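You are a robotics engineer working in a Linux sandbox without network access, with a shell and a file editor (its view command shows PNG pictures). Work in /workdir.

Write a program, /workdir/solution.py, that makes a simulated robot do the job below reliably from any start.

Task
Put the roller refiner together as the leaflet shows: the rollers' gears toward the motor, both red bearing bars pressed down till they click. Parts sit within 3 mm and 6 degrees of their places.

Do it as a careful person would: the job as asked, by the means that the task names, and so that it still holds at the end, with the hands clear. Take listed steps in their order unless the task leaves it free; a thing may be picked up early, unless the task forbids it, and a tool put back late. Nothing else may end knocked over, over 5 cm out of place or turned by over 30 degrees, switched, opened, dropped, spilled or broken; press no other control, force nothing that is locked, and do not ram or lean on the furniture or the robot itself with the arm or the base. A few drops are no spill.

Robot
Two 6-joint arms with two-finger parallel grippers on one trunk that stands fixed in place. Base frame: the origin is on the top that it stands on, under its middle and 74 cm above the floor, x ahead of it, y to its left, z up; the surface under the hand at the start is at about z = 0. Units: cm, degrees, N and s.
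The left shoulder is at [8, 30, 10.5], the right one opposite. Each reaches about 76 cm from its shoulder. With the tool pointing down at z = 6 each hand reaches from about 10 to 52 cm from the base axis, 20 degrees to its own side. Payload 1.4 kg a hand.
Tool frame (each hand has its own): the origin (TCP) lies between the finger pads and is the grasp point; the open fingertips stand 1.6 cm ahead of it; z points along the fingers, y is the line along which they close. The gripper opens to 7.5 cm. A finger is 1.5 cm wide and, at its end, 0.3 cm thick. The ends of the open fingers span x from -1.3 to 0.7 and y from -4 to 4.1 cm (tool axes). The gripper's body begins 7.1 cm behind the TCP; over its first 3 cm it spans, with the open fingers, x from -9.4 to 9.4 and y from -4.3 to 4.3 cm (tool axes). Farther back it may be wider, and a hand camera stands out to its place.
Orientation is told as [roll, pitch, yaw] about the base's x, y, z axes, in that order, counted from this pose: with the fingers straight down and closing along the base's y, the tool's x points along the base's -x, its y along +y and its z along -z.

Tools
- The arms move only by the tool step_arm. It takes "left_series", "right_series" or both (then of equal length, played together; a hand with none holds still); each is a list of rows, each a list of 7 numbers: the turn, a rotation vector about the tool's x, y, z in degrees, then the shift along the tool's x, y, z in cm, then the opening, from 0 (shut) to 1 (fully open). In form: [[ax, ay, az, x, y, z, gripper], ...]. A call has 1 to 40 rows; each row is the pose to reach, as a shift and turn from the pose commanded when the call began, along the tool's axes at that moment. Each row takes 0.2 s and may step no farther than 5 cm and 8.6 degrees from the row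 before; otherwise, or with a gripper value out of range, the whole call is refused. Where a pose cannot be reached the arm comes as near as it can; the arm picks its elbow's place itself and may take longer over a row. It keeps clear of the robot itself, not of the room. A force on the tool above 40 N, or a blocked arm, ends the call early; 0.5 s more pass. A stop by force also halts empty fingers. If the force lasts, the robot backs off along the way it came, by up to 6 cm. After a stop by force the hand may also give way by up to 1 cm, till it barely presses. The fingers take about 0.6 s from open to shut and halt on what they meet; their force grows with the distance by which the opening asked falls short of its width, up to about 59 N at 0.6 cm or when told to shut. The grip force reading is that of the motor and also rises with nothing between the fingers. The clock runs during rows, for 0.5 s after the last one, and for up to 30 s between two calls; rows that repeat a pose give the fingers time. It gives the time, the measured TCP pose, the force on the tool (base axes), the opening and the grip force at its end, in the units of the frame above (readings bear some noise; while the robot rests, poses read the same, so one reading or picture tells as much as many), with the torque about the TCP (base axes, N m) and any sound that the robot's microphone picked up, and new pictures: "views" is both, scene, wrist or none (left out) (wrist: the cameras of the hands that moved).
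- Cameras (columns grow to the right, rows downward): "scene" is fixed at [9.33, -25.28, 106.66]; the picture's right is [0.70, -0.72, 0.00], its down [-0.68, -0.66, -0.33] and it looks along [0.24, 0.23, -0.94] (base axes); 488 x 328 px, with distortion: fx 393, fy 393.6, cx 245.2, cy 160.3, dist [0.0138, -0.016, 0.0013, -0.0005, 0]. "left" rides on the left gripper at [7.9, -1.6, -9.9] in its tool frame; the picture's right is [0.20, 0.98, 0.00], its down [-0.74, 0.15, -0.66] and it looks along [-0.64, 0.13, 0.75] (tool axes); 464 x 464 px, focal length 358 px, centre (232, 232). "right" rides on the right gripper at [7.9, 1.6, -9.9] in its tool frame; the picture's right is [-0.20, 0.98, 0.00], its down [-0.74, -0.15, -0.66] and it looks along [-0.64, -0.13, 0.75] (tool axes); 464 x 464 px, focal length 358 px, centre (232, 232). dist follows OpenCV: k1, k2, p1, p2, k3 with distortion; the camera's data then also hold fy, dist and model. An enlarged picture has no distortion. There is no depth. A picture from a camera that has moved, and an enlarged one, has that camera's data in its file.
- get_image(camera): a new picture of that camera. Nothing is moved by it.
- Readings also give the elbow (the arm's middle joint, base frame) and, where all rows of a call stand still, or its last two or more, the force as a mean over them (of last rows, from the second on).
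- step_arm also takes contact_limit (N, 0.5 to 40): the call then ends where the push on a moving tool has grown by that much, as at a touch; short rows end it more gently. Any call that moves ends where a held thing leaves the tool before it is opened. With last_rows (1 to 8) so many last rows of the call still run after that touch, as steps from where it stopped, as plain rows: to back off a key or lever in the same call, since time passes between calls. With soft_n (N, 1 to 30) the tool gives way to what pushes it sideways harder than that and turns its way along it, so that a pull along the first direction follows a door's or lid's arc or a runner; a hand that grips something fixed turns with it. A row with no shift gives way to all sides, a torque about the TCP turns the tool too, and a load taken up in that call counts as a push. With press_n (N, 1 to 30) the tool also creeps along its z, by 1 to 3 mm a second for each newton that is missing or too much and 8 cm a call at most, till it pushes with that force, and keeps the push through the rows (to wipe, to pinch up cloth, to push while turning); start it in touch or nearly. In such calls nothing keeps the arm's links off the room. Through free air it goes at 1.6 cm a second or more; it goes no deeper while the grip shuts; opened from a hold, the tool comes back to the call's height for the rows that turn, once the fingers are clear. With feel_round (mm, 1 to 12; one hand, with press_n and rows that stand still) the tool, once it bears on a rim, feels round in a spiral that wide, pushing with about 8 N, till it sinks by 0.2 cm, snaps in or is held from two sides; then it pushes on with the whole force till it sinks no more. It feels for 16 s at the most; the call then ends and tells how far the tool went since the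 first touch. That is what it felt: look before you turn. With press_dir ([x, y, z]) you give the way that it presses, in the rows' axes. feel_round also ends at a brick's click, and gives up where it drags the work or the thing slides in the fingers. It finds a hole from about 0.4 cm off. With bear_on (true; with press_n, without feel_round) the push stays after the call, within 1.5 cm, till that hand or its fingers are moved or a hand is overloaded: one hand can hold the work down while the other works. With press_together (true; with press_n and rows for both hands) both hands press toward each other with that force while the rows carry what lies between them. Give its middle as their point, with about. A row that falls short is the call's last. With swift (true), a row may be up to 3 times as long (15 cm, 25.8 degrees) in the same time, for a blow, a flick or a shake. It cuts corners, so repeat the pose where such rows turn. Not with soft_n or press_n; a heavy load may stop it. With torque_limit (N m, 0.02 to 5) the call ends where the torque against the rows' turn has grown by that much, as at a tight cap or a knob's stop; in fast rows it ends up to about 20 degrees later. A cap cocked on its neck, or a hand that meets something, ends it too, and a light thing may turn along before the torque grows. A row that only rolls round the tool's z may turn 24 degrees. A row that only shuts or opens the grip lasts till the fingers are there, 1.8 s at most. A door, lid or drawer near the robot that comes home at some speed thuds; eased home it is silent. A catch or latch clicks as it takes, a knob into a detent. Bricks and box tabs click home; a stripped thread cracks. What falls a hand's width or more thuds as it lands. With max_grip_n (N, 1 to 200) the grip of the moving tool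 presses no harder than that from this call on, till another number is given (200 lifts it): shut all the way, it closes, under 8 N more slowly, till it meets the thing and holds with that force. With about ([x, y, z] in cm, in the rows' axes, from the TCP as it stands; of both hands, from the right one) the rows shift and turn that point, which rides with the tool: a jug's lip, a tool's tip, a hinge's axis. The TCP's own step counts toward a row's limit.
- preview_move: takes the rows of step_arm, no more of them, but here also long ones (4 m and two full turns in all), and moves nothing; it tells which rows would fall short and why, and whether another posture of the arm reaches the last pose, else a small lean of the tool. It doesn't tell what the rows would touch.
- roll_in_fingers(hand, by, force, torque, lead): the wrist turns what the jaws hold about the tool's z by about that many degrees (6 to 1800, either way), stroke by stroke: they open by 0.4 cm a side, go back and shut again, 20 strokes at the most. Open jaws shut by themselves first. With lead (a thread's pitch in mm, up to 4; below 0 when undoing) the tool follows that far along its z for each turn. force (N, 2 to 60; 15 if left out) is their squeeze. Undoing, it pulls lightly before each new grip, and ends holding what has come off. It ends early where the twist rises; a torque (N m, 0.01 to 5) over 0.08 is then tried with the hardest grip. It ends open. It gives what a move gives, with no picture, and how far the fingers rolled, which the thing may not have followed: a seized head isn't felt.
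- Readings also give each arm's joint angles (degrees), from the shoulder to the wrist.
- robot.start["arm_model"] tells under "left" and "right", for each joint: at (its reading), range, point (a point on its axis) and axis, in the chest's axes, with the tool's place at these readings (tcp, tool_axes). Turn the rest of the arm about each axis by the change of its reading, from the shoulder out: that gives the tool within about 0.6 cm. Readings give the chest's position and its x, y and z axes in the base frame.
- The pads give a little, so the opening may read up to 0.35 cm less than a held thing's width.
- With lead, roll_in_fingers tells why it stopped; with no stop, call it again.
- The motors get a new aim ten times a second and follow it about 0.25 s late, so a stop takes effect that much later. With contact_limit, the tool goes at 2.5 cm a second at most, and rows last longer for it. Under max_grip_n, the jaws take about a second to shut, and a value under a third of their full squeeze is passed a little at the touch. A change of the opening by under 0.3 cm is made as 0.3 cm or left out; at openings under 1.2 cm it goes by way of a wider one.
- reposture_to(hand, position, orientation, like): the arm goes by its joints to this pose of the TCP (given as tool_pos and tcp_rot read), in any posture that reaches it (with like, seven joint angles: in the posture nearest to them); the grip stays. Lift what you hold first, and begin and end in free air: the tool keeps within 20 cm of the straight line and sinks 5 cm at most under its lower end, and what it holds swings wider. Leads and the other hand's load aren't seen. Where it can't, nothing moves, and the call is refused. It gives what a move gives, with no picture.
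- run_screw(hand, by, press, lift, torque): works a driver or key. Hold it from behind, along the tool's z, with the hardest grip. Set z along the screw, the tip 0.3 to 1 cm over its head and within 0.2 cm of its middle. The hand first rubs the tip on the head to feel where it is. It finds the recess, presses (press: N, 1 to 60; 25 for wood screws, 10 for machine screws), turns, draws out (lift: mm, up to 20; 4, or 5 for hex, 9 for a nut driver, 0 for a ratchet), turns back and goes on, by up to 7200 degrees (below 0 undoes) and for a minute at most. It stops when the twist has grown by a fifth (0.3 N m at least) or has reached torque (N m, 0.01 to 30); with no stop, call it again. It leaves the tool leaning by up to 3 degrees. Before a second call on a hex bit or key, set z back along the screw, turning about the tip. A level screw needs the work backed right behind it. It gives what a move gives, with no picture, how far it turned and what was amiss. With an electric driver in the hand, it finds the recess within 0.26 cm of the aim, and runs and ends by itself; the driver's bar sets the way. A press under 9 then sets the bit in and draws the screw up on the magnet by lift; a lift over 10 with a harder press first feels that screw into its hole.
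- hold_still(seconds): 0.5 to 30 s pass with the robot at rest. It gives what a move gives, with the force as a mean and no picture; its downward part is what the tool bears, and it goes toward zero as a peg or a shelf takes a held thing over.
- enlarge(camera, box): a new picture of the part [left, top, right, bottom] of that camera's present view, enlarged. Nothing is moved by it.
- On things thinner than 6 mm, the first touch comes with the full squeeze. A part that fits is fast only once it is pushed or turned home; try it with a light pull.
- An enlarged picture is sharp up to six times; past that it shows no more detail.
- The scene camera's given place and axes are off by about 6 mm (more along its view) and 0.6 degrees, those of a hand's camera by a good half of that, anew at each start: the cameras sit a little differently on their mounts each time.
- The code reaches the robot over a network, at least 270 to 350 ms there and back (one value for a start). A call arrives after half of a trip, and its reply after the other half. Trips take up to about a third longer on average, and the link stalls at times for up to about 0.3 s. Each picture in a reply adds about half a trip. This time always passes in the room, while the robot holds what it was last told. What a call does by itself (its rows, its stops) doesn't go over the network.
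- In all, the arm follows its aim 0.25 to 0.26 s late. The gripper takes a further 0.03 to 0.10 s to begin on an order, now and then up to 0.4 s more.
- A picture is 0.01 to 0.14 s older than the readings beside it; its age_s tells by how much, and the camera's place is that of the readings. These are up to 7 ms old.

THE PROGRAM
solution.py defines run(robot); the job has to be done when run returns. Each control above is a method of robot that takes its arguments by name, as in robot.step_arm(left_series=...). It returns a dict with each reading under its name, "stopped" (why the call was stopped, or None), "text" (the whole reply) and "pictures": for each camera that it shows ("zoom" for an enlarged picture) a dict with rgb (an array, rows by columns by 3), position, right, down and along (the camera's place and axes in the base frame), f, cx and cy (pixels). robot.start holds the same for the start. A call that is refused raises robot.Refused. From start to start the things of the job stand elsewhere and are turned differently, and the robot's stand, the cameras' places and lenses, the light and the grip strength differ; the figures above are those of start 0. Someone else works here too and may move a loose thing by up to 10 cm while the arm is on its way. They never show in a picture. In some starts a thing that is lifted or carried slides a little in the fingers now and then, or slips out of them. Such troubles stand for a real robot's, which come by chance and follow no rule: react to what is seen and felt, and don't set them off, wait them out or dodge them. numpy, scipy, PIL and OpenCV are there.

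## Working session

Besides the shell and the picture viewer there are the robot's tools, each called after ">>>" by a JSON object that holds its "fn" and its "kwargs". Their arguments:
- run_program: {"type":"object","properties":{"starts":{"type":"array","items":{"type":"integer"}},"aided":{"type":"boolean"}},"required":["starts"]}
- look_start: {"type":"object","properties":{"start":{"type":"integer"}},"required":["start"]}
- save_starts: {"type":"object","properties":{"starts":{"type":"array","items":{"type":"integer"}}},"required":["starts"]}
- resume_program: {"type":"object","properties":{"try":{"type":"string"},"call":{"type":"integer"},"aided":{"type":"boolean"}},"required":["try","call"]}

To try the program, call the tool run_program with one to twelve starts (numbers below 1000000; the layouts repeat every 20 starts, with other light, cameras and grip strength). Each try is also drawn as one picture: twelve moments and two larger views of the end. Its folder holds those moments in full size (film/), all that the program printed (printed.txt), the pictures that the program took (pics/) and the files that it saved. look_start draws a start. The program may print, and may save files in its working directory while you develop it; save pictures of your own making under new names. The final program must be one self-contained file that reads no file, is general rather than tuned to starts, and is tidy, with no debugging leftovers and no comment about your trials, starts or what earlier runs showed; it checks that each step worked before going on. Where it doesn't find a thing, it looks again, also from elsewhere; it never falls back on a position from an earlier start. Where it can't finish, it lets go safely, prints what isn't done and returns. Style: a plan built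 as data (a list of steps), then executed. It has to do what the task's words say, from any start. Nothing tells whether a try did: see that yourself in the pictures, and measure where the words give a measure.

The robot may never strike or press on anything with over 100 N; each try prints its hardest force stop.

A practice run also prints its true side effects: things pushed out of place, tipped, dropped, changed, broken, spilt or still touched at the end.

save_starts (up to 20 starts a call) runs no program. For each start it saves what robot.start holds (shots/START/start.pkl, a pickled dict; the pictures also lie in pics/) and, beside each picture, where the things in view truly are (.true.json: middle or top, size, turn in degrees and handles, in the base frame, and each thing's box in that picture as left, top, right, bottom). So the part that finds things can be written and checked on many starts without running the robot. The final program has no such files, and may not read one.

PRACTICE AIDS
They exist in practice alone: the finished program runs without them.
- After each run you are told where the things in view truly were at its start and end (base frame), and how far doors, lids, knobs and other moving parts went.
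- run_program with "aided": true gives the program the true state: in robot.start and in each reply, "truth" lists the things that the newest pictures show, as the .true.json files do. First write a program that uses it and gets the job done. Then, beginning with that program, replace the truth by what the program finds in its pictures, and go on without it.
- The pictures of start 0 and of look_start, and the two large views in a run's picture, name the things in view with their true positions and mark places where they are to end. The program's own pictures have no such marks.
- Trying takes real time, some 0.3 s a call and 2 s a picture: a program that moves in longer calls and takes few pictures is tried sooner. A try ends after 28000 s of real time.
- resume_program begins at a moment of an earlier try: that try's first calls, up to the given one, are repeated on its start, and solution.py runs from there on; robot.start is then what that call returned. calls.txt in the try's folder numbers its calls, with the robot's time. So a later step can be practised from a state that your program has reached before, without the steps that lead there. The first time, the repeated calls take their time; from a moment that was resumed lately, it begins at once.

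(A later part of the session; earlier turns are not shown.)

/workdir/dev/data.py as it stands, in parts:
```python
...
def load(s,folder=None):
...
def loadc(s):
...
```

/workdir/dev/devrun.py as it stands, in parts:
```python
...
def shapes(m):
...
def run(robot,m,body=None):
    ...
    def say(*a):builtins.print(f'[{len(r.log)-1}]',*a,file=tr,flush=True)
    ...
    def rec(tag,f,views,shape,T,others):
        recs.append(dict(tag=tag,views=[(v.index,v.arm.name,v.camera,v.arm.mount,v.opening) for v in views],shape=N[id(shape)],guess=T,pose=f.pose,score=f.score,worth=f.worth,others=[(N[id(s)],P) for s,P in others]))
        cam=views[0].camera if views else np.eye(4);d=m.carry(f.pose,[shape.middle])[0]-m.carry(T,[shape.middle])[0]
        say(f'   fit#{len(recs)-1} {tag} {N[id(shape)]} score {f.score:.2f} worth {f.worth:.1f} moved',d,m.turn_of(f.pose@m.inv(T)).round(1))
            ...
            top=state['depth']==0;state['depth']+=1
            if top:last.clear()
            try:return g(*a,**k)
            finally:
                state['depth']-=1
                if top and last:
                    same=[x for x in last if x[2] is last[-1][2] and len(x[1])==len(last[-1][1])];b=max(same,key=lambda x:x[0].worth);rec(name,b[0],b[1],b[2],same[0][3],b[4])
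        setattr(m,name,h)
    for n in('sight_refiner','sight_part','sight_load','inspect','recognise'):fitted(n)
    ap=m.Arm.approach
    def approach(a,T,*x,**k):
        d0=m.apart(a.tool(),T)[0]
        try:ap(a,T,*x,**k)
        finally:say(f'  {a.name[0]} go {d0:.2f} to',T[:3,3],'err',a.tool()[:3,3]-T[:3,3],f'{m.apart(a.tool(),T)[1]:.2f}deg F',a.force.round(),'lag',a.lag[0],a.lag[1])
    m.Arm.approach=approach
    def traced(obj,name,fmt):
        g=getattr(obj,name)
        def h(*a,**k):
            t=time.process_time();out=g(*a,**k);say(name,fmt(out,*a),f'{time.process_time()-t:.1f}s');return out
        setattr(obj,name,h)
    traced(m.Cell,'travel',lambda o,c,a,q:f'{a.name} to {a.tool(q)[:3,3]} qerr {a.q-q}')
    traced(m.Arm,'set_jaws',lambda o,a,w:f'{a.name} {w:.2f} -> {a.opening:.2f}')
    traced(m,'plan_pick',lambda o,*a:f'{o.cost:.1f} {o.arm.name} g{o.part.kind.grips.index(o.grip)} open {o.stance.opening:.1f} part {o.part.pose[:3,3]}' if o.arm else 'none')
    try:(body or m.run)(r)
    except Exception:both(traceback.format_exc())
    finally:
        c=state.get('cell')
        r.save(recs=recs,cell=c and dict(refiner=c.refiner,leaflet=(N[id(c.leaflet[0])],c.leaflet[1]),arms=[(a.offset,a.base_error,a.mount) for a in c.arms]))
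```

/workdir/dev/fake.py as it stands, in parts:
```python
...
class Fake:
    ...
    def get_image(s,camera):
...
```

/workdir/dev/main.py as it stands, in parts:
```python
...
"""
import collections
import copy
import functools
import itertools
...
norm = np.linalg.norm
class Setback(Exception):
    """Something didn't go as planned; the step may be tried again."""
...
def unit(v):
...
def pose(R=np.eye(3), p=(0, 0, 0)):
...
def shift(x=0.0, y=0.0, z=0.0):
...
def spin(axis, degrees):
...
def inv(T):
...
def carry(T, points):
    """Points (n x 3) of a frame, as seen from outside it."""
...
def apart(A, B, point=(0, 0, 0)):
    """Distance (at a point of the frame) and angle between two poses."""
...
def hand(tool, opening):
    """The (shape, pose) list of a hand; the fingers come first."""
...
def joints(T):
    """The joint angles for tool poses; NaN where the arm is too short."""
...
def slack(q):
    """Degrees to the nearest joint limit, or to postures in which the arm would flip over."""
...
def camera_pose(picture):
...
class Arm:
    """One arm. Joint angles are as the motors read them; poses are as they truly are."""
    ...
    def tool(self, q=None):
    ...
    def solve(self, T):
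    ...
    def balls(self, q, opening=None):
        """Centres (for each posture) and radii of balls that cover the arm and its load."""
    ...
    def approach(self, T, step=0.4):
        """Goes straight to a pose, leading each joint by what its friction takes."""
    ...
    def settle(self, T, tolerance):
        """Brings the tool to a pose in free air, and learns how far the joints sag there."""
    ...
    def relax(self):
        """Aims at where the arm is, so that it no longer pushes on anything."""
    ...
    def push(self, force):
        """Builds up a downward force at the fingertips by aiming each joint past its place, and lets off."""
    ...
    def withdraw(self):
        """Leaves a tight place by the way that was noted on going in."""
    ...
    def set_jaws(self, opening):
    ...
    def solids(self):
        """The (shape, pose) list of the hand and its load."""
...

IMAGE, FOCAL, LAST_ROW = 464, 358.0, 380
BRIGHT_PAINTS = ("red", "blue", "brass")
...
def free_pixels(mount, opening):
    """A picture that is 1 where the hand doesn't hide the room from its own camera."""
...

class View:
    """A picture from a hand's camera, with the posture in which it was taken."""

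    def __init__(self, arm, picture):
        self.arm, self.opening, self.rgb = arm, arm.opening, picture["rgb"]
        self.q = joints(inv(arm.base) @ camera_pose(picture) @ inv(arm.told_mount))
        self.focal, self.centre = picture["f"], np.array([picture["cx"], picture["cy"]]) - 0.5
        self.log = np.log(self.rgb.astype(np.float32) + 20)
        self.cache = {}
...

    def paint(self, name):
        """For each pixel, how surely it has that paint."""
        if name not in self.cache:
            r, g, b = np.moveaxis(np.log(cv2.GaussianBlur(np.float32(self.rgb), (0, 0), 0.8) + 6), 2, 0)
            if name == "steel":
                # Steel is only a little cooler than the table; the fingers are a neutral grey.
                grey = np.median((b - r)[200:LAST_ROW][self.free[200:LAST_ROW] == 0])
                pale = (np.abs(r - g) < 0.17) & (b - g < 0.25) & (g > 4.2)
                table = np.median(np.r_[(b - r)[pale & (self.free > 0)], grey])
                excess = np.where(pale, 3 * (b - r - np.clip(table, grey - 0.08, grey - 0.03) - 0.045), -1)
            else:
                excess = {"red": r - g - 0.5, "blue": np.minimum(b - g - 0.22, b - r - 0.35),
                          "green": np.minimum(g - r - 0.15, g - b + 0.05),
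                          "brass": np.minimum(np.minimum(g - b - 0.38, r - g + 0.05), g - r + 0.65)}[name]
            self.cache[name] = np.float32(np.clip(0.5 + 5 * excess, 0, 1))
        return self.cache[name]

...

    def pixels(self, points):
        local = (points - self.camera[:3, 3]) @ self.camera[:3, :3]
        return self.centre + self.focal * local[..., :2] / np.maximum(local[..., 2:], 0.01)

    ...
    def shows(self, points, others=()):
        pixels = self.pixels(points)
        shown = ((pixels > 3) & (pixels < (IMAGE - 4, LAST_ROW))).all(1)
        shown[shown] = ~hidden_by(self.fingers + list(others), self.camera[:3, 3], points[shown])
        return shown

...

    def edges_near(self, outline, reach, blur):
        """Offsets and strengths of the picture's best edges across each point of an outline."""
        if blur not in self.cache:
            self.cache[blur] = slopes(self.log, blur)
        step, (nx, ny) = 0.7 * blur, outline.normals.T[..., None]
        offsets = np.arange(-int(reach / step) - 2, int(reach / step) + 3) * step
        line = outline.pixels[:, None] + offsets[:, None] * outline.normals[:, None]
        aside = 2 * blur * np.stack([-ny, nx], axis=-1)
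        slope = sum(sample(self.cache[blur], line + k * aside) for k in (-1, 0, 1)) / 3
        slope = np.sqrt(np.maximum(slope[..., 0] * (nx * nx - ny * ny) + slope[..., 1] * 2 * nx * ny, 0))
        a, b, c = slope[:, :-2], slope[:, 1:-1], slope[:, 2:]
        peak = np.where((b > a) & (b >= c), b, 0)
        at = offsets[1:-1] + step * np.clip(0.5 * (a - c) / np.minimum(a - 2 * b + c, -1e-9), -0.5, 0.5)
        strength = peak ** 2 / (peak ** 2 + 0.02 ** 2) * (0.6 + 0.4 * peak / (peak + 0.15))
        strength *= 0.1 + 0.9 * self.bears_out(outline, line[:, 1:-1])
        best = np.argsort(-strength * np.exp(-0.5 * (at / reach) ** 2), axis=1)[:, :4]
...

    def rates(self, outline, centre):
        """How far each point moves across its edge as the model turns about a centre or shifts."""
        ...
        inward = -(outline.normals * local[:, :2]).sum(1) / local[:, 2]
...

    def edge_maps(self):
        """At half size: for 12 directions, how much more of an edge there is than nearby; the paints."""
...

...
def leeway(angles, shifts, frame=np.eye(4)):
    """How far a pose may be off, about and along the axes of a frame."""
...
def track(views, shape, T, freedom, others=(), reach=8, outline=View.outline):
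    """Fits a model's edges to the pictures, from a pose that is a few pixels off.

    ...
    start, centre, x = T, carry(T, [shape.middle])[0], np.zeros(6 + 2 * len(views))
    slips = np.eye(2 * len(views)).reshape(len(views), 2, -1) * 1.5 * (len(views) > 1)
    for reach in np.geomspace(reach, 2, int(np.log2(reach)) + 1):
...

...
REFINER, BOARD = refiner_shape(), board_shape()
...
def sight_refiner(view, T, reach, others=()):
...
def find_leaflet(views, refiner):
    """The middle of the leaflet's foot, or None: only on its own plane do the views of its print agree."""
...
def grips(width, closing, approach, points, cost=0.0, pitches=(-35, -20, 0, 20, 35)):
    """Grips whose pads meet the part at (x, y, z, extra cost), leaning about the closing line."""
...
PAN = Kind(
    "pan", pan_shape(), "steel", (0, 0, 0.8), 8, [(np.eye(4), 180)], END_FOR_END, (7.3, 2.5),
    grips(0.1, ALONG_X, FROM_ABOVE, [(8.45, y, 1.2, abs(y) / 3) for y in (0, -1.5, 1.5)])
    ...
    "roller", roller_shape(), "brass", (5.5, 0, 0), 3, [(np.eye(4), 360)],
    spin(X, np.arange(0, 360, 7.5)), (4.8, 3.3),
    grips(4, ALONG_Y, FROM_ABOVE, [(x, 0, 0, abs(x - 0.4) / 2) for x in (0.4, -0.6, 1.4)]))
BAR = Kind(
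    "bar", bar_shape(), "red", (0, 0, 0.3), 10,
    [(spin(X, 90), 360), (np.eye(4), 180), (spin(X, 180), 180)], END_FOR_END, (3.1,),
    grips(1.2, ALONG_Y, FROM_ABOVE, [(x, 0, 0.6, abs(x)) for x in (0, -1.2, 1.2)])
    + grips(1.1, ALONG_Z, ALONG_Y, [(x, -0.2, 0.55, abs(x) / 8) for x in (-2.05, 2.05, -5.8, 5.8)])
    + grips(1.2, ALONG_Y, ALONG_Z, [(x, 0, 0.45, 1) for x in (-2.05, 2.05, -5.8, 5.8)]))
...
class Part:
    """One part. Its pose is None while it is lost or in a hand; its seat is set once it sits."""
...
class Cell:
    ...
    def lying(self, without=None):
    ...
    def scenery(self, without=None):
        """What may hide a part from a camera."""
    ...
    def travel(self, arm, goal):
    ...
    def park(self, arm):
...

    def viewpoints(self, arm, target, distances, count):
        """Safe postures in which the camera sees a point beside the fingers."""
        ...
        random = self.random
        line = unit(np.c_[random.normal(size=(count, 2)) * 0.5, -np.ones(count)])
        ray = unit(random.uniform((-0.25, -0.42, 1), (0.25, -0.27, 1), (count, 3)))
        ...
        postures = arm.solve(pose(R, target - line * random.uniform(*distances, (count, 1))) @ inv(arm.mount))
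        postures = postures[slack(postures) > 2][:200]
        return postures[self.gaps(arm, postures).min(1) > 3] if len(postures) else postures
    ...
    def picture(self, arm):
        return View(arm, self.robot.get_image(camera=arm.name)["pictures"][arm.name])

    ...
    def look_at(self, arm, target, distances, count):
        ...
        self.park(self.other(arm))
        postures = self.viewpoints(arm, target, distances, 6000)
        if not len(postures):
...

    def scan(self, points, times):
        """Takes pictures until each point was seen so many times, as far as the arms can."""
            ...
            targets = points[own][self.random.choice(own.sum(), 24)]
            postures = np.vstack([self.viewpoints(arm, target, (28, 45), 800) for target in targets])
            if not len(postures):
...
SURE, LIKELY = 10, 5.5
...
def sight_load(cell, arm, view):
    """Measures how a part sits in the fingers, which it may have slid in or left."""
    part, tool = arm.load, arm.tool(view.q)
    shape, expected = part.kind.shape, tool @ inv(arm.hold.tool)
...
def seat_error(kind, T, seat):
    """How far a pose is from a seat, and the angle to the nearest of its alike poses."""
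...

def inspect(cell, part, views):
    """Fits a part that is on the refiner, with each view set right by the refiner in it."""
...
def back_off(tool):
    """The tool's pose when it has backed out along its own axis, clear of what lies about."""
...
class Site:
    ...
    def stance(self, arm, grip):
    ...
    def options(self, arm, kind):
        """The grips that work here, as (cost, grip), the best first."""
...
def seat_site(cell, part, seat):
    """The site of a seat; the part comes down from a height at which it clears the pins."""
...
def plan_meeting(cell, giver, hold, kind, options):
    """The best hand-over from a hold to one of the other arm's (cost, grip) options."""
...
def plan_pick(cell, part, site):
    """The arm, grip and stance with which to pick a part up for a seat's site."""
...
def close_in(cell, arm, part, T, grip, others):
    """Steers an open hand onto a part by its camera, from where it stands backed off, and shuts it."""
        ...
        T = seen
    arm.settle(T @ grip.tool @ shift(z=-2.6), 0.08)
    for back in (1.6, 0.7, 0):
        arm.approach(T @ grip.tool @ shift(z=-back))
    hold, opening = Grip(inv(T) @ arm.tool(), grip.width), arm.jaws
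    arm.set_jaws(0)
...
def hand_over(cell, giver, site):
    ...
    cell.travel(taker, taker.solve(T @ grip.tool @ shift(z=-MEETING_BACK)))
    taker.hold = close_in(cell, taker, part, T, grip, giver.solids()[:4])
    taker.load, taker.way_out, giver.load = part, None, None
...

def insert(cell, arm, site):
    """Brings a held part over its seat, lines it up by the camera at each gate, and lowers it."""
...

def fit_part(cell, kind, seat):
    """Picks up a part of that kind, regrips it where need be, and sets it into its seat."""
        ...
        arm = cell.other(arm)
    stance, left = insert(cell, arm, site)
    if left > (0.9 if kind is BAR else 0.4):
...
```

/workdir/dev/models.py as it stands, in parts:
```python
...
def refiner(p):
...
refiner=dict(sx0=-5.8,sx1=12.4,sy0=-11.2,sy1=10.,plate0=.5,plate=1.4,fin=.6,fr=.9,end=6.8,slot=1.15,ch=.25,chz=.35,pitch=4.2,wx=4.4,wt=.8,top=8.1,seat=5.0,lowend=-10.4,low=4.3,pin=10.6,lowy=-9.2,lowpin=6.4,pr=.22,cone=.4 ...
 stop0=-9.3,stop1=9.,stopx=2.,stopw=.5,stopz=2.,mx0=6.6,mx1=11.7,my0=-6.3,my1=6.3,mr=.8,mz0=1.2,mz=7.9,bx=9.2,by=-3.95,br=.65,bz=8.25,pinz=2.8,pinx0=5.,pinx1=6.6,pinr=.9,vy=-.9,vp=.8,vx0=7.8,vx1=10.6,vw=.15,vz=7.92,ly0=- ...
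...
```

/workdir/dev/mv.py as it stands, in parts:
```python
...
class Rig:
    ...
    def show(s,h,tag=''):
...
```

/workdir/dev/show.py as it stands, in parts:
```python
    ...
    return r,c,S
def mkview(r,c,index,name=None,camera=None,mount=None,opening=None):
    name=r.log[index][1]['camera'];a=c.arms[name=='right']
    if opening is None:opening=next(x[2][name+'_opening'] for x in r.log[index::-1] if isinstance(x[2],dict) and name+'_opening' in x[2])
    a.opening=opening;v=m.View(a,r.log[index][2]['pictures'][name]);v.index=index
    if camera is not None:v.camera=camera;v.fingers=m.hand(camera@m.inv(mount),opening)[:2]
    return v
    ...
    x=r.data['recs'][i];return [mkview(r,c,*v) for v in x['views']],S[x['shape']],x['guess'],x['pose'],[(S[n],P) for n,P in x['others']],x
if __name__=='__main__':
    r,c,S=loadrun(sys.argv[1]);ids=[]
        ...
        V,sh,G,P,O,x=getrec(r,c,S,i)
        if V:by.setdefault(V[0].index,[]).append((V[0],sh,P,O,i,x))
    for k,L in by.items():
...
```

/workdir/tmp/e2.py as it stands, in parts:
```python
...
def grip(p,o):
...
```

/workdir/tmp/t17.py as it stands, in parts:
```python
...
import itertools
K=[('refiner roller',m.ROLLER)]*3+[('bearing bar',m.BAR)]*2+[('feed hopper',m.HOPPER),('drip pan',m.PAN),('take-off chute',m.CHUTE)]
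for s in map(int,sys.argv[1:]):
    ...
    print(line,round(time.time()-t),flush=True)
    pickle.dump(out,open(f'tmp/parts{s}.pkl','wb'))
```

```bash
cd /workdir && python3 - <<'E'
p='dev/src/40_vision.py';s=open(p).read()
def cut(s,a,b):
    i=s.index(a);j=s.index(b,i);return s[:i]+s[j:],s[i:j]
s,geo=cut(s,"    def pixels(self, points):","    def edges_near(")
s,rates=cut(s,"    def rates(self, outline, centre):","    def edge_maps(")
s,old=cut(s,"class View:","    def paint(self, name):")
geo=geo.replace("self.fingers + list(others)","self.fingers + self.blinds + list(others)")
eye='''class Eye:
    """A hand's camera in one posture, and what it has in sight past the fingers and other blinds."""
    focal, centre = FOCAL, np.full(2, (IMAGE - 1) / 2)

    def __init__(self, arm, q, blinds=()):
        self.arm, self.q, self.opening, self.blinds = arm, q, arm.opening, list(blinds)
        self.place(arm.tool(q) @ arm.mount)

    def place(self, camera):
        self.camera, self.tool = camera, camera @ inv(self.arm.mount)
        self.fingers = hand(self.tool, self.opening)[:2]

'''+geo+rates+'''    def doubt(self, shape, T, centre, others):
        """The covariance of a model's turn about a centre and its shift, were it fitted from here."""
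        outline = self.outline(shape, T, others, 250)
        rates = self.rates(outline, centre)
        return np.linalg.inv(rates.T * outline.weight @ rates / 50 + np.diag([0.1] * 3 + [1] * 3))


class View(Eye):
    """A picture from a hand's camera. It may slip by some pixels against other pictures."""

    def __init__(self, arm, picture, blinds=()):
        super().__init__(arm, joints(inv(arm.base) @ camera_pose(picture) @ inv(arm.told_mount)), blinds)
        self.focal, self.centre = picture["f"], np.array([picture["cx"], picture["cy"]]) - 0.5
        self.rgb, self.log = picture["rgb"], np.log(np.float32(picture["rgb"]) + 20)
        self.cache, self.slip = {}, 1.5
        self.update()

    def update(self):
        """Places the camera by the arm's present calibration."""
        self.place(self.arm.tool(self.q) @ self.arm.mount)
        self.free = free_pixels(self.arm.mount, self.opening)

'''
i=s.index("    def paint(self, name):");s=s[:i]+eye+s[i:]
s=s.replace("slips = np.eye(2 * len(views)).reshape(len(views), 2, -1) * 1.5 * (len(views) > 1)","slips = np.diag(np.repeat([view.slip * (len(views) > 1) for view in views], 2)).reshape(len(views), 2, -1)")
s=s.replace("FOCAL, LAST_ROW = 464, 358.0, 380","FOCAL, LAST_ROW = 464, 358.1, 380")
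open(p,'w').write(s)

p='dev/src/60_cell.py';s=open(p).read()
s=s.replace('''        return View(arm, self.robot.get_image(camera=arm.name)["pictures"][arm.name])''','''        other = self.other(arm)
        return View(arm, self.robot.get_image(camera=arm.name)["pictures"][arm.name], hand(other.tool(), other.opening))''')
s=s.replace("def viewpoints(self, arm, target, distances, count):","def viewpoints(self, arm, target, distances, count, slant=0.5):").replace("random.normal(size=(count, 2)) * 0.5,","random.normal(size=(count, 2)) * slant,")
s=s.replace("postures = postures[slack(postures) > 2][:200]","postures = postures[slack(postures) > 2][:count // 20]")
s=s.replace("postures = self.viewpoints(arm, target, distances, 6000)","postures = self.viewpoints(arm, target, distances, 5000)").replace("(28, 45), 800)","(28, 45), 1000)")
s=s.replace('''    def scan(self''','''    def watch(self, holder, tools, shape, T):
        """Takes the other arm, clear of the holder's way, to where it adds most to the holder's view of its load."""
        def cost(q):
            other = sureness(Eye(arm, q, hand(tools[0], holder.opening)))
            return np.diag(np.linalg.inv(own + other)) @ weights

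        def sureness(eye):
            return np.linalg.inv(eye.doubt(shape, T, centre, self.scenery())
                                 + eye.doubt(REFINER, self.refiner, centre, self.lying() + [(shape, T)]))

        arm, centre, path = self.other(holder), carry(T, [shape.middle])[0], holder.solve(tools)
        own, weights = sureness(Eye(holder, path[0])), [0.003, 0.003, 0.008, 1, 1, 0.3]
        postures = self.viewpoints(arm, centre - (0, 0, 1.5), (19, 30), 12000, slant=1)
        if len(postures):
            (centres, radii), (others, other_radii) = arm.balls(postures), holder.balls(path)
            spans = [(cdist(own_balls, others.reshape(-1, 3)) - np.tile(other_radii, len(path))).min(1)
                     for own_balls in centres]
            for q in sorted(postures[(spans - radii).min(1) > 4][:120], key=cost)[:4]:
                with contextlib.suppress(NoWay):
                    return self.travel(arm, q)
        raise Setback(f"the {arm.name} arm finds no place to watch from")

    def scan(self''')
open(p,'w').write(s)

p='dev/src/10_geometry.py';s=open(p).read()
s=s.replace("import collections\n","import collections\nimport contextlib\n")
open(p,'w').write(s)

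p='dev/src/65_survey.py';s=open(p).read()
s=s.replace("part, tool = arm.load, arm.tool(view.q)","part, tool = arm.load, view.tool")
i=s.index("def inspect(")
s=s[:i]+'''def anchored(cell, arm):
    """A picture whose camera is placed by the refiner in it."""
    view = cell.picture(arm)
    fit = sight_refiner(view, cell.refiner, 25, cell.lying() + [load for arm in cell.arms for load in arm.solids()[4:]])
    if fit.worth < LIKELY:
        raise Setback(f"the {arm.name} camera doesn't see the refiner well")
    view.place(cell.refiner @ inv(fit.pose) @ view.camera)
    view.slip = 0.4
    return view


def gauge(cell, part, views, T):
    """The fit of a part on or over the refiner, from a pose that is unsure along the first view."""
    ray = unit(T[:3, 3] - views[0].camera[:3, 3])
    return max((track(views, part.kind.shape, shift(*depth * ray) @ T, leeway(2, 0.3), cell.scenery(part), 12)
                for depth in (0, -0.5, 0.5)), key=lambda fit: fit.worth)
'''
open(p,'w').write(s)

p='dev/src/55_parts.py';s=open(p).read()
s=s.replace("END_FOR_END, (7.3, 2.5),","END_FOR_END, (7.3, 1.4),").replace("(4.8, 3.3),","(4.9, 3.4),")
open(p,'w').write(s)

p='dev/src/80_skills.py';s=open(p).read()
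s=s.replace("close_in(cell, taker, part, T, grip, giver.solids()[:4])","close_in(cell, taker, part, T, grip, ())")
a=s.index("def insert(");b=s.index("def fit_part(")
s=s[:a]+'''class Insertion:
    """Lowers a held part onto its seat, gate by gate, as the cameras of both arms see it."""

    def __init__(self, cell, arm, site):
        self.cell, self.arm, self.part, self.lift = cell, arm, arm.load, site.lift
        self.stance, self.hold = site.stance(arm, arm.hold), arm.hold.tool
        self.seat = shift(z=-0.2) @ self.stance.pose

    def tool_at(self, height, aside=(0, 0)):
        return shift(*aside, height) @ self.seat @ self.hold

    def measure(self):
        """The part's pose. The hold is reckoned from it, which takes in what the arm reads wrongly."""
        views = [anchored(self.cell, arm) for arm in (self.arm, self.cell.other(self.arm))]
        sight_load(self.cell, self.arm, views[0])
        T = gauge(self.cell, self.part, views, views[0].tool @ inv(self.arm.hold.tool)).pose
        self.hold = inv(T) @ self.arm.tool()
        return T

    def offsets(self, tool):
        """How far the part's corners are from where a pose of the tool would have them."""
        corners = carry(inv(self.hold), self.part.kind.shape.corners)
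        return carry(self.arm.tool(), corners) - carry(tool, corners)

    def line_up(self, height, aside):
        for _ in range(3):
            self.measure()
            off = np.abs(self.offsets(self.tool_at(height, aside)) * (1, 1, 0.4)).max()
            if off > 0.1:
                self.arm.settle(self.tool_at(height, aside), 0.06)
            if off < 0.4:
                return

    def lower(self, high, low, aside):
        """Goes down in short steps; tells whether nothing held the part up."""
        for height in np.linspace(high, low, int((high - low) / 1.1) + 2)[1:]:
            self.arm.approach(self.tool_at(height, aside))
            if self.offsets(self.tool_at(height))[:, Z].max() > 0.5:
                return False
        return True

    def run(self):
        cell, arm, kind = self.cell, self.arm, self.part.kind
        cell.park(cell.other(arm))
        cell.travel(arm, arm.solve(self.tool_at(self.lift)))
        arm.settle(self.tool_at(self.lift), 0.2)
        way = [self.tool_at(kind.gates[0]), self.tool_at(self.lift), self.tool_at(0), back_off(self.tool_at(0))]
        cell.watch(arm, np.array(way), kind.shape, shift(z=kind.gates[0]) @ self.seat)
        heights = [self.lift, *kind.gates, -0.3]
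        for high, low in zip(heights, heights[1:]):
            for aside in SEARCH:
                self.line_up(high, aside)
                arm.way_out = self.tool_at(self.lift)
                free = self.lower(high, low, aside)
                if free if low > 0 else self.is_down():
                    break
                arm.approach(self.tool_at(high))
            else:
                raise Setback(f"the {kind.name} doesn't go in")

    def is_down(self):
        kind = self.part.kind
        T = self.measure()
        error = carry(T, [kind.shape.middle])[0] - carry(self.seat, [kind.shape.middle])[0]
        angle = apart(T, self.seat @ kind.alike)[1].min()
        print("down", kind.name, error, angle)
        return norm(error[:2]) < 0.2 and error[Z] < (0.9 if kind is BAR else 0.25) and angle < 5


SEARCH = [(0, 0), (0, 0), (0.2, 0), (-0.2, 0), (0, 0.2), (0, -0.2)]


def let_go(arm, opening):
    arm.relax()
    part = arm.load
    part.pose, arm.load = arm.tool() @ inv(arm.hold.tool), None
    arm.way_out = back_off(arm.tool())
    arm.set_jaws(opening)
    arm.withdraw()


'''+s[b:]
a=s.index("    stance, left = insert(")
s=s[:a]+'''    insertion = Insertion(cell, arm, site)
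    insertion.run()
    if kind is BAR:
        arm.relax()
        print("click", arm.push(25)[-300:])
    let_go(arm, insertion.stance.opening)
    part.pose = insertion.seat
    fit = gauge(cell, part, [anchored(cell, arm) for arm in cell.arms], part.pose)
    print(kind.name, "error", seat_error(kind, fit.pose, cell.refiner @ seat), fit.score, fit.worth)
    part.seat = seat
'''
s=s.replace('''    arm.settle(T @ grip.tool @ shift(z=-2.6), 0.08)
    for back in (1.6, 0.7, 0):
        arm.approach(T @ grip.tool @ shift(z=-back))
''','''    arm.settle(T @ grip.tool @ shift(z=-2.6), 0.1)
    arm.approach(T @ grip.tool)
''')
open(p,'w').write(s)

p='dev/devrun.py';s=open(p).read()
s=s.replace("for n in('sight_refiner','sight_part','sight_load','inspect','recognise')","for n in('sight_refiner','sight_part','sight_load','gauge','recognise')")
a=s.index("    ap=m.Arm.approach");b=s.index("    def traced(")
s=s[:a]+'''    def mover(name):
        g=getattr(m.Arm,name)
        def h(a,T,*x,**k):
            d0=m.apart(a.tool(),T)[0];top=not state.get('in');state['in']=True;n0=len(r.log)
            try:g(a,T,*x,**k)
            finally:
                if top:state['in']=False;say(f'  {a.name[0]} {name}{len(r.log)-n0} {d0:.2f} to',T[:3,3],'err',a.tool()[:3,3]-T[:3,3],f'{m.apart(a.tool(),T)[1]:.2f}deg F',a.force.round(),*(['sag',a.sag] if name=='settle' else []))
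        setattr(m.Arm,name,h)
    mover('approach');mover('settle')
    NAMES={'roller':'refiner roller','bar':'bearing bar','hopper':'feed hopper','pan':'drip pan','chute':'take-off chute'}
    def truth_of(kind,p):
        c=state['cell'];L=[t for x in r.log[-2:] if isinstance(x[2],dict) for t in x[2].get('truth',[])]
        R=[t for t in L if t['name']=='roller refiner'];P=[t for t in L if t['name']==NAMES[kind.name]]
        if not R or not P:return ''
        Tr=m.shift(*R[0]['centre'][:2])@m.spin(2,R[0]['yaw']+90)@m.shift(-3.1,.6,.9);f=lambda t:m.carry(m.inv(Tr),[t['centre']])[0]
        t=min(P,key=lambda t:m.norm(f(t)-p));return f"true {f(t)} yaw {t['yaw']-R[0]['yaw']:.0f} tilt {t['tilt']}"
    g0=m.gauge
    def gauge(c,part,views,T):
        f=g0(c,part,views,T);P=m.inv(c.refiner)@f.pose;p=m.carry(P,[part.kind.shape.middle])[0]
        say('      at',p,f'yaw {np.degrees(np.arctan2(P[1,0],P[0,0])):.1f} up',np.degrees(P[2,:2]).round(1),truth_of(part.kind,p));return f
    m.gauge=gauge
'''+s[b:]
s=s.replace("    traced(m.Arm,'set_jaws'","    traced(m.Cell,'watch',lambda o,c,a,*x:f'camera {(c.other(a).tool()@c.other(a).mount)[:3,3]-c.refiner[:3,3]} own {(a.tool()@a.mount)[:3,3]-c.refiner[:3,3]}')\n    traced(m.Arm,'set_jaws'")
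s=s.replace("views=[(v.index,v.arm.name,v.camera,v.arm.mount,v.opening) for v in views]","views=[(v.index,v.arm.name,v.camera,v.arm.mount,v.opening,[(N[id(s)],P) for s,P in v.blinds],v.slip) for v in views]")
open(p,'w').write(s)
p='dev/show.py';s=open(p).read()
s=s.replace("mount=None,opening=None):","mount=None,opening=None,blinds=(),slip=1.5):").replace("v.index=index\n","v.index=index;v.slip=slip;v.blinds=[(devrun.shapes(m)[n],P) for n,P in blinds]\n").replace("v.camera=camera;v.fingers=m.hand(camera@m.inv(mount),opening)[:2]","v.place(camera)")
s=s.replace("        if V:by.setdefault(V[0].index,[]).append((V[0],sh,P,O,i,x))","        for v in V[:2]:by.setdefault(v.index,[]).append((v,sh,P,O,i,x))")
open(p,'w').write(s)
E
cat > tmp/t18.py <<'E'
from data import *
KN={'refiner roller':m.ROLLER,'bearing bar':m.BAR,'feed hopper':m.HOPPER,'drip pan':m.PAN,'take-off chute':m.CHUTE}
from main import shift,spin,X,Y,Z
SEATS=[x[2] for x in m.PLAN if len(x[2])==2]
def desc(kind,g):
    p=m.carry(g.tool,[(0,0,m.TIP-m.PAD)])[0];return f'g{kind.grips.index(g)} w{g.width} at{p.round(1)} z{g.tool[:3,2].round(1)}'
def setup(s):
    import os
    c,V,C,truth=loadc(s);f=f'tmp/leaf{s}.pkl'
    if not os.path.exists(f):pickle.dump(m.find_leaflet(V+C,c.refiner),open(f,'wb'))
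    c.leaflet=(m.LEAFLET,pickle.load(open(f,'rb')))
    c.parts=[m.Part(KN[n],T) for n,T in pickle.load(open(f'tmp/parts{s}.pkl','rb'))]
    return c
if __name__=='__main__':
  for s in map(int,sys.argv[1:]):
    c=setup(s);print('start',s)
    for kind,seat in SEATS:
        t=time.time();pk=min((m.plan_pick(c,p,m.seat_site(c,p,seat)) for p in c.parts if p.kind is kind and p.seat is None),key=lambda p:p.cost)
        part=pk.part or [p for p in c.parts if p.kind is kind and p.seat is None][0];site=m.seat_site(c,part,seat)
        if pk.arm is None:print('  ',kind.name,'FAIL')
        else:
            arm,g,st,cost=pk.arm,pk.grip,pk.stance,pk.cost;se=site.stance(arm,g)
            lean=lambda T:round(np.degrees(np.arccos(-T[2,2])))
            line=f'  {kind.name:6} {arm.name[0]} {cost:.1f} {desc(kind,g)} pick {st.cost:.1f} o{st.opening:.1f} l{lean(st.pose@g.tool)}'
            if se.cost>m.HAND_OVER_COST+6:
                me=m.plan_meeting(c,arm,g,kind,site.options(c.other(arm),kind));line+=f' MEET {me.cost:.1f} {desc(kind,me.grip)} at {arm.tool(me.posture)[:3,3].round()}'
                arm,g=c.other(arm),me.grip;se=site.stance(arm,g)
            line+=f' seat {se.cost:.1f} o{se.opening:.1f} l{lean(se.pose@g.tool)} {time.time()-t:.1f}s';t=time.time()
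            arm.load,arm.hold,arm.opening=part,g,g.width;old=part.pose;part.pose=None;I=m.Insertion(c,arm,site);c.travel=lambda a,q:setattr(c,'got',(a.tool(q)@a.mount)[:3,3]-c.refiner[:3,3])
            way=[I.tool_at(kind.gates[0]),I.tool_at(I.lift),I.tool_at(0),m.back_off(I.tool_at(0))]
            try:c.watch(arm,np.array(way),kind.shape,shift(z=kind.gates[0])@I.seat);line+=f' own{((way[0]@arm.mount)[:3,3]-c.refiner[:3,3]).round()} obs{c.got.round()} {time.time()-t:.1f}s'
            except m.Setback as e:line+=' NOWATCH'
            arm.load=None;arm.opening=7.5
            print(line,flush=True)
        part.seat=seat;part.pose=c.refiner@seat
E
./py tmp/t18.py 0 2 14
```

```text
start 0
  pan    l 5.9 g1 w0.1 at[8.4 0.  1.2] z[ 0.  -0.3 -0.9] pick 1.4 o2.5 l22 seat 4.5 o2.5 l20 0.5s own[-11.   7.  17.] obs[  4. -24.  25.] 0.3s
  roller l 0.3 g1 w4 at[0.4 0.  0. ] z[ 0.3  0.  -0.9] pick 0.1 o6.4 l19 seat 0.2 o6.4 l21 0.4s own[-11.  -5.  18.] obs[-10. -26.  19.] 0.2s
  roller l 3.9 g11 w4 at[-0.6  0.   0. ] z[ 0.3  0.  -0.9] pick 0.1 o6.4 l19 seat 3.2 o6.4 l48 2.7s own[-12.   4.  17.] obs[ -4. -16.  29.] 0.7s
  roller l 1.8 g1 w4 at[0.4 0.  0. ] z[ 0.3  0.  -0.9] pick 0.2 o6.4 l19 seat 1.6 o5.4 l62 1.8s own[-11.  10.  16.] obs[ 5. -6. 30.] 0.7s
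  bar    r 13.3 g62 w1.1 at[ 5.8 -0.2  0.6] z[0. 1. 0.] pick 0.6 o2.5 l0 MEET 4.0 g0 w1.2 at[0.  0.  0.6] z[ 0.6  0.  -0.8] at [19. -1. 14.] seat 3.3 o3.6 l35 4.7s own[ 2. 13. 16.] obs[-19.   6.  17.] 0.4s
  bar    r 12.1 g62 w1.1 at[ 5.8 -0.2  0.6] z[0. 1. 0.] pick 0.6 o3.5 l2 MEET 2.8 g1 w1.2 at[0.  0.  0.6] z[ 0.3  0.  -0.9] at [19. -1. 14.] seat 2.1 o3.6 l20 2.2s own[-6. 11. 19.] obs[-30.  -6.  20.] 0.1s
  hopper r 1.0 g5 w5.4 at[0.  0.  3.4] z[ 0.   0.6 -0.8] pick 0.5 o7.5 l35 seat 0.5 o7.5 l35 0.2s own[-13.   4.  18.] obs[-4. 22. 28.] 0.2s
  chute  r 3.1 g106 w0.2 at[2.3 3.6 0.6] z[-0.6  0.  -0.8] pick 1.8 o1.6 l15 seat 1.0 o2.6 l35 0.9s own[  2. -24.  12.] obs[-21. -15.  17.] 0.3s
start 2
  pan    r 5.8 g1 w0.1 at[8.4 0.  1.2] z[ 0.  -0.3 -0.9] pick 1.3 o2.5 l18 seat 4.5 o2.5 l20 0.6s NOWATCH
  roller r 0.3 g1 w4 at[0.4 0.  0. ] z[ 0.3  0.  -0.9] pick 0.2 o6.4 l21 seat 0.2 o6.4 l20 1.9s own[-11.  -2.  18.] obs[ 7. 15. 28.] 0.1s
  roller l 3.9 g11 w4 at[-0.6  0.   0. ] z[ 0.3  0.  -0.9] pick 0.2 o6.4 l19 seat 3.2 o6.4 l48 2.7s own[-12.   4.  17.] obs[  6. -15.  27.] 0.4s
  roller l 1.8 g1 w4 at[0.4 0.  0. ] z[ 0.3  0.  -0.9] pick 0.2 o6.4 l20 seat 1.6 o5.4 l62 2.2s own[-11.  10.  16.] obs[ -8. -16.  17.] 0.7s
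  bar    r 14.5 g57 w1.1 at[-5.8 -0.2  0.6] z[0. 1. 0.] pick 0.7 o3.5 l20 MEET 5.1 g0 w1.2 at[0.  0.  0.6] z[ 0.6  0.  -0.8] at [31. 11. 14.] seat 3.3 o3.6 l35 2.5s own[ 3. 13. 16.] obs[-21.  -9.  21.] 0.2s
  bar    r 14.2 g62 w1.1 at[ 5.8 -0.2  0.6] z[0. 1. 0.] pick 2.0 o2.5 l12 MEET 3.4 g0 w1.2 at[0.  0.  0.6] z[ 0.6  0.  -0.8] at [31. 12. 16.] seat 2.6 o3.6 l35 1.5s own[-6. 12. 16.] obs[-15. -22.  23.] 0.1s
  hopper r 0.3 g6 w5.4 at[0.  0.  3.4] z[ 0.   0.3 -0.9] pick 0.2 o7.5 l20 seat 0.2 o7.5 l20 0.2s own[-12.   4.  21.] obs[11. 17. 30.] 0.2s
  chute  r 3.8 g101 w0.2 at[2.3 3.6 0.6] z[ 0.  0. -1.] pick 1.0 o2.6 l22 seat 2.5 o2.6 l0 0.3s own[ 5. -3. 19.] obs[-23.  -5.  20.] 0.1s
start 14
  pan    r 5.8 g6 w0.1 at[8.4 0.  1.2] z[ 0.   0.3 -0.9] pick 1.3 o2.5 l19 seat 4.5 o2.5 l20 0.6s own[-11.  -7.  17.] obs[ 5. 24. 22.] 0.5s
  roller r 0.3 g1 w4 at[0.4 0.  0. ] z[ 0.3  0.  -0.9] pick 0.2 o6.4 l19 seat 0.2 o6.4 l20 0.4s own[-11.  -3.  18.] obs[-8. 19. 20.] 0.2s
  roller l 3.9 g11 w4 at[-0.6  0.   0. ] z[ 0.3  0.  -0.9] pick 0.2 o6.4 l19 seat 3.2 o6.4 l48 3.4s own[-12.   4.  17.] obs[-12. -15.  22.] 0.3s
  roller l 1.8 g1 w4 at[0.4 0.  0. ] z[ 0.3  0.  -0.9] pick 0.2 o6.4 l21 seat 1.6 o5.4 l62 2.7s own[-11.  10.  16.] obs[-8. -5. 30.] 0.5s
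  bar    r 2.4 g1 w1.2 at[0.  0.  0.6] z[ 0.3  0.  -0.9] pick 0.1 o3.6 l19 seat 2.2 o3.6 l20 2.2s own[  3. -11.  19.] obs[-18.  12.  19.] 0.2s
   bar FAIL
  hopper r 0.3 g1 w5.4 at[0.  0.  3.4] z[ 0.  -0.3 -0.9] pick 0.2 o7.5 l20 seat 0.2 o7.5 l20 0.2s own[-11.   3.  20.] obs[ 0. 25. 22.] 0.4s
  chute  r 4.9 g73 w0.2 at[1.6 3.6 1.3] z[ 0.  0. -1.] pick 2.4 o2.6 l19 seat 2.5 o2.6 l0 0.5s own[ 5. -3. 19.] obs[-24.   5.  16.] 0.1s
```

```bash
cd /workdir && sed -i 's/(19, 30), 12000, slant=1)/(19, 36), 40000, slant=1)/' dev/src/60_cell.py && ./py tmp/t18.py 2 | cut -c1-12,60-250 && ./py -c "import main"
```

```text
start 2
  pan    r 5ck 1.3 o2.5 l18 seat 4.5 o2.5 l20 0.6s own[-12.  10.  18.] obs[-19.  25.  21.] 0.2s
  roller r 0 0.2 o6.4 l21 seat 0.2 o6.4 l20 1.8s own[-11.  -2.  18.] obs[-5. 19. 24.] 0.8s
  roller l 3pick 0.2 o6.4 l19 seat 3.2 o6.4 l48 2.7s own[-12.   4.  17.] obs[  7. -14.  27.] 0.9s
  roller l 1 0.2 o6.4 l20 seat 1.6 o5.4 l62 2.3s own[-11.  10.  16.] obs[-3. -6. 31.] 0.8s
  bar    r 1k 0.7 o3.5 l20 MEET 5.1 g0 w1.2 at[0.  0.  0.6] z[ 0.6  0.  -0.8] at [18.  4. 16.] seat 3.3 o3.6 l35 2.5s own[ 3. 13. 16.] obs[-16. -12.  24.] 0.8s
  bar    r 1k 2.0 o2.5 l12 MEET 3.5 g0 w1.2 at[0.  0.  0.6] z[ 0.6  0.  -0.8] at [19. -7. 18.] seat 2.6 o3.6 l35 1.5s own[-6. 12. 16.] obs[-19.  -9.  27.] 0.3s
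  hopper r 0ck 0.2 o7.5 l20 seat 0.2 o7.5 l20 0.2s own[-12.   4.  21.] obs[11. 26. 29.] 0.9s
  chute  r 3k 1.0 o2.6 l22 seat 2.5 o2.6 l0 0.4s own[ 5. -3. 19.] obs[-23.  -1.  19.] 0.9s
```

>>> {"fn": "run_program", "kwargs": {"starts": [0,2,4], "aided": true}}

```text
start 0: the program ran to its end; ended at 296 s after 126 calls; force stops 0; side effects: wr tray is still touched; picture: runs/019_start0/film.png
truly, at the start (base frame, cm): drip pan middle [30.3, 23.0, 1.7], turned -90.0 degrees; refiner roller middle [42.6, 16.0, 4.0], turned -90.0 degrees; refiner roller middle [42.6, 23.0, 4.0], turned -90.0 degrees; refiner roller middle [42.6, 30.0, 4.0], turned -90.0 degrees; feed hopper middle [45.2, -21.7, 3.0], turned -66.0 degrees; take-off chute middle [49.5, -39.2, 1.7], turned 82.0 degrees; bearing bar middle [36.3, -25.3, 1.5], turned -99.0 degrees; bearing bar middle [15.2, -9.2, 0.6], turned -123.0 degrees; roller refiner middle [38.1, -2.1, 6.2], turned -90.0 degrees; roller kit board middle [37.5, -2.5, 2.2], turned -90.0 degrees; refiner leaflet middle [65.5, 1.2, 13.3], turned -93.0 degrees
truly, at the end (base frame, cm): drip pan middle [35.1, -1.1, 4.3], turned -92.0 degrees; refiner roller middle [42.6, 16.0, 4.0], turned -90.0 degrees; refiner roller middle [42.6, 23.0, 4.0], turned -90.0 degrees; refiner roller middle [42.6, 30.0, 4.0], turned -90.0 degrees; take-off chute middle [49.5, -39.2, 1.7], turned 82.0 degrees; bearing bar middle [36.3, -25.3, 1.5], turned -99.0 degrees; bearing bar middle [15.2, -9.2, 0.6], turned -123.0 degrees; roller refiner middle [38.1, -2.1, 6.2], turned -90.0 degrees; roller kit board middle [37.5, -2.5, 2.2], turned -90.0 degrees; refiner leaflet middle [65.5, 1.2, 13.3], turned -93.0 degrees
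Step: look over the table
Step: set the pan between the walls
down pan [0.27 0.39 0.36] 5.976499535211571
  setback: -282.337039077534 is not a number from -150 to 150
  setback: -277.96813293142725 is not a number from -150 to 150
  setback: -223.0938853287796 is not a number from -150 to 150
Not done: set the pan between the walls; lay a roller into the chute's end slots; lay a roller into the middle slots; lay a roller into the last slots; click a bar onto the motor's wall; click a bar onto the front wall; set the hopper on the tall pins; set the chute on the low pins
calls 127 pics 44 real 339 cpu 20

start 2: the program ran to its end; ended at 294 s after 116 calls; force stops 0; side effects: wr tray is still touched; picture: runs/019_start2/film.png
truly, at the start (base frame, cm): drip pan middle [19.3, 10.0, 1.7], turned -136.0 degrees; refiner roller middle [37.6, 6.0, 4.0], turned -90.0 degrees; refiner roller middle [37.6, 13.0, 4.0], turned -90.0 degrees; refiner roller middle [37.6, 20.0, 4.0], turned -90.0 degrees; feed hopper middle [36.1, -33.5, 3.0], turned 16.0 degrees; take-off chute middle [46.1, -48.7, 1.6], turned -31.0 degrees; bearing bar middle [31.6, -50.2, 1.6], turned 27.0 degrees; bearing bar middle [18.5, -39.8, 1.5], turned -78.0 degrees; roller refiner middle [33.1, -12.1, 6.2], turned -90.0 degrees; refiner leaflet middle [60.3, -7.8, 13.3], turned -89.0 degrees; roller kit board middle [32.5, -12.5, 2.2], turned -90.0 degrees
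truly, at the end (base frame, cm): drip pan middle [30.0, -11.8, 16.2], turned 91.0 degrees; refiner roller middle [37.6, 6.0, 4.0], turned -90.0 degrees; refiner roller middle [37.6, 13.0, 4.0], turned -90.0 degrees; refiner roller middle [37.6, 20.0, 4.0], turned -90.0 degrees; feed hopper middle [36.1, -33.5, 3.0], turned 16.0 degrees; take-off chute middle [46.1, -48.7, 1.6], turned -31.0 degrees; bearing bar middle [31.6, -50.2, 1.6], turned 27.0 degrees; bearing bar middle [18.5, -39.8, 1.5], turned -78.0 degrees; roller refiner middle [33.1, -12.1, 6.2], turned -90.0 degrees; roller kit board middle [32.5, -12.5, 2.2], turned -90.0 degrees; refiner leaflet middle [60.3, -7.8, 13.3], turned -89.0 degrees
Step: look over the table
Step: set the pan between the walls
  setback: row 1 steps farther than a row can; nothing moved
  setback: row 1 steps farther than a row can; nothing moved
  setback: 169.47330868344557 is not a number from -150 to 150
Not done: set the pan between the walls; lay a roller into the chute's end slots; lay a roller into the middle slots; lay a roller into the last slots; click a bar onto the motor's wall; click a bar onto the front wall; set the hopper on the tall pins; set the chute on the low pins
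calls 117 pics 40 real 325 cpu 18

start 4: the program ran to its end; ended at 438 s after 166 calls; force stops 0; side effects: none; picture: runs/019_start4/film.png
truly, at the start (base frame, cm): drip pan middle [21.5, 21.8, 1.4], turned 98.0 degrees; refiner roller middle [42.6, 16.0, 4.0], turned -90.0 degrees; refiner roller middle [42.6, 23.0, 4.0], turned -90.0 degrees; refiner roller middle [42.6, 30.0, 4.0], turned -90.0 degrees; feed hopper middle [47.0, -21.4, 3.0], turned 16.0 degrees; take-off chute middle [41.2, -36.6, 2.7], turned -56.0 degrees; bearing bar middle [32.5, -26.5, 2.4], turned -90.0 degrees; bearing bar middle [22.6, -26.0, 1.2], turned 101.0 degrees; roller refiner middle [38.1, -2.1, 6.2], turned -90.0 degrees; roller kit board middle [37.5, -2.5, 2.2], turned -90.0 degrees; refiner leaflet middle [68.0, -8.2, 13.3], turned -88.0 degrees
truly, at the end (base frame, cm): drip pan middle [15.7, 28.3, 0.8], turned 95.0 degrees; refiner roller middle [42.6, 16.0, 4.0], turned -90.0 degrees; refiner roller middle [42.6, 23.0, 4.0], turned -90.0 degrees; refiner roller middle [42.6, 30.0, 4.0], turned -90.0 degrees; feed hopper middle [47.0, -21.4, 3.0], turned 16.0 degrees; take-off chute middle [41.2, -36.6, 2.6], turned -56.0 degrees; bearing bar middle [32.5, -26.5, 2.4], turned -90.0 degrees; roller refiner middle [38.1, -2.1, 6.2], turned -90.0 degrees; roller kit board middle [37.5, -2.5, 2.2], turned -90.0 degrees; refiner leaflet middle [68.0, -8.2, 13.3], turned -88.0 degrees
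Step: look over the table
Step: set the pan between the walls
  setback: the pan isn't where it was
  setback: the left arm was stopped: stopped in row 6 (left hand): the held thing left the tool; the commanded pose is now the measured one
  setback: row 1 steps farther than a row can; nothing moved
Not done: set the pan between the walls; lay a roller into the chute's end slots; lay a roller into the middle slots; lay a roller into the last slots; click a bar onto the motor's wall; click a bar onto the front wall; set the hopper on the tall pins; set the chute on the low pins
calls 167 pics 52 real 463 cpu 28
```

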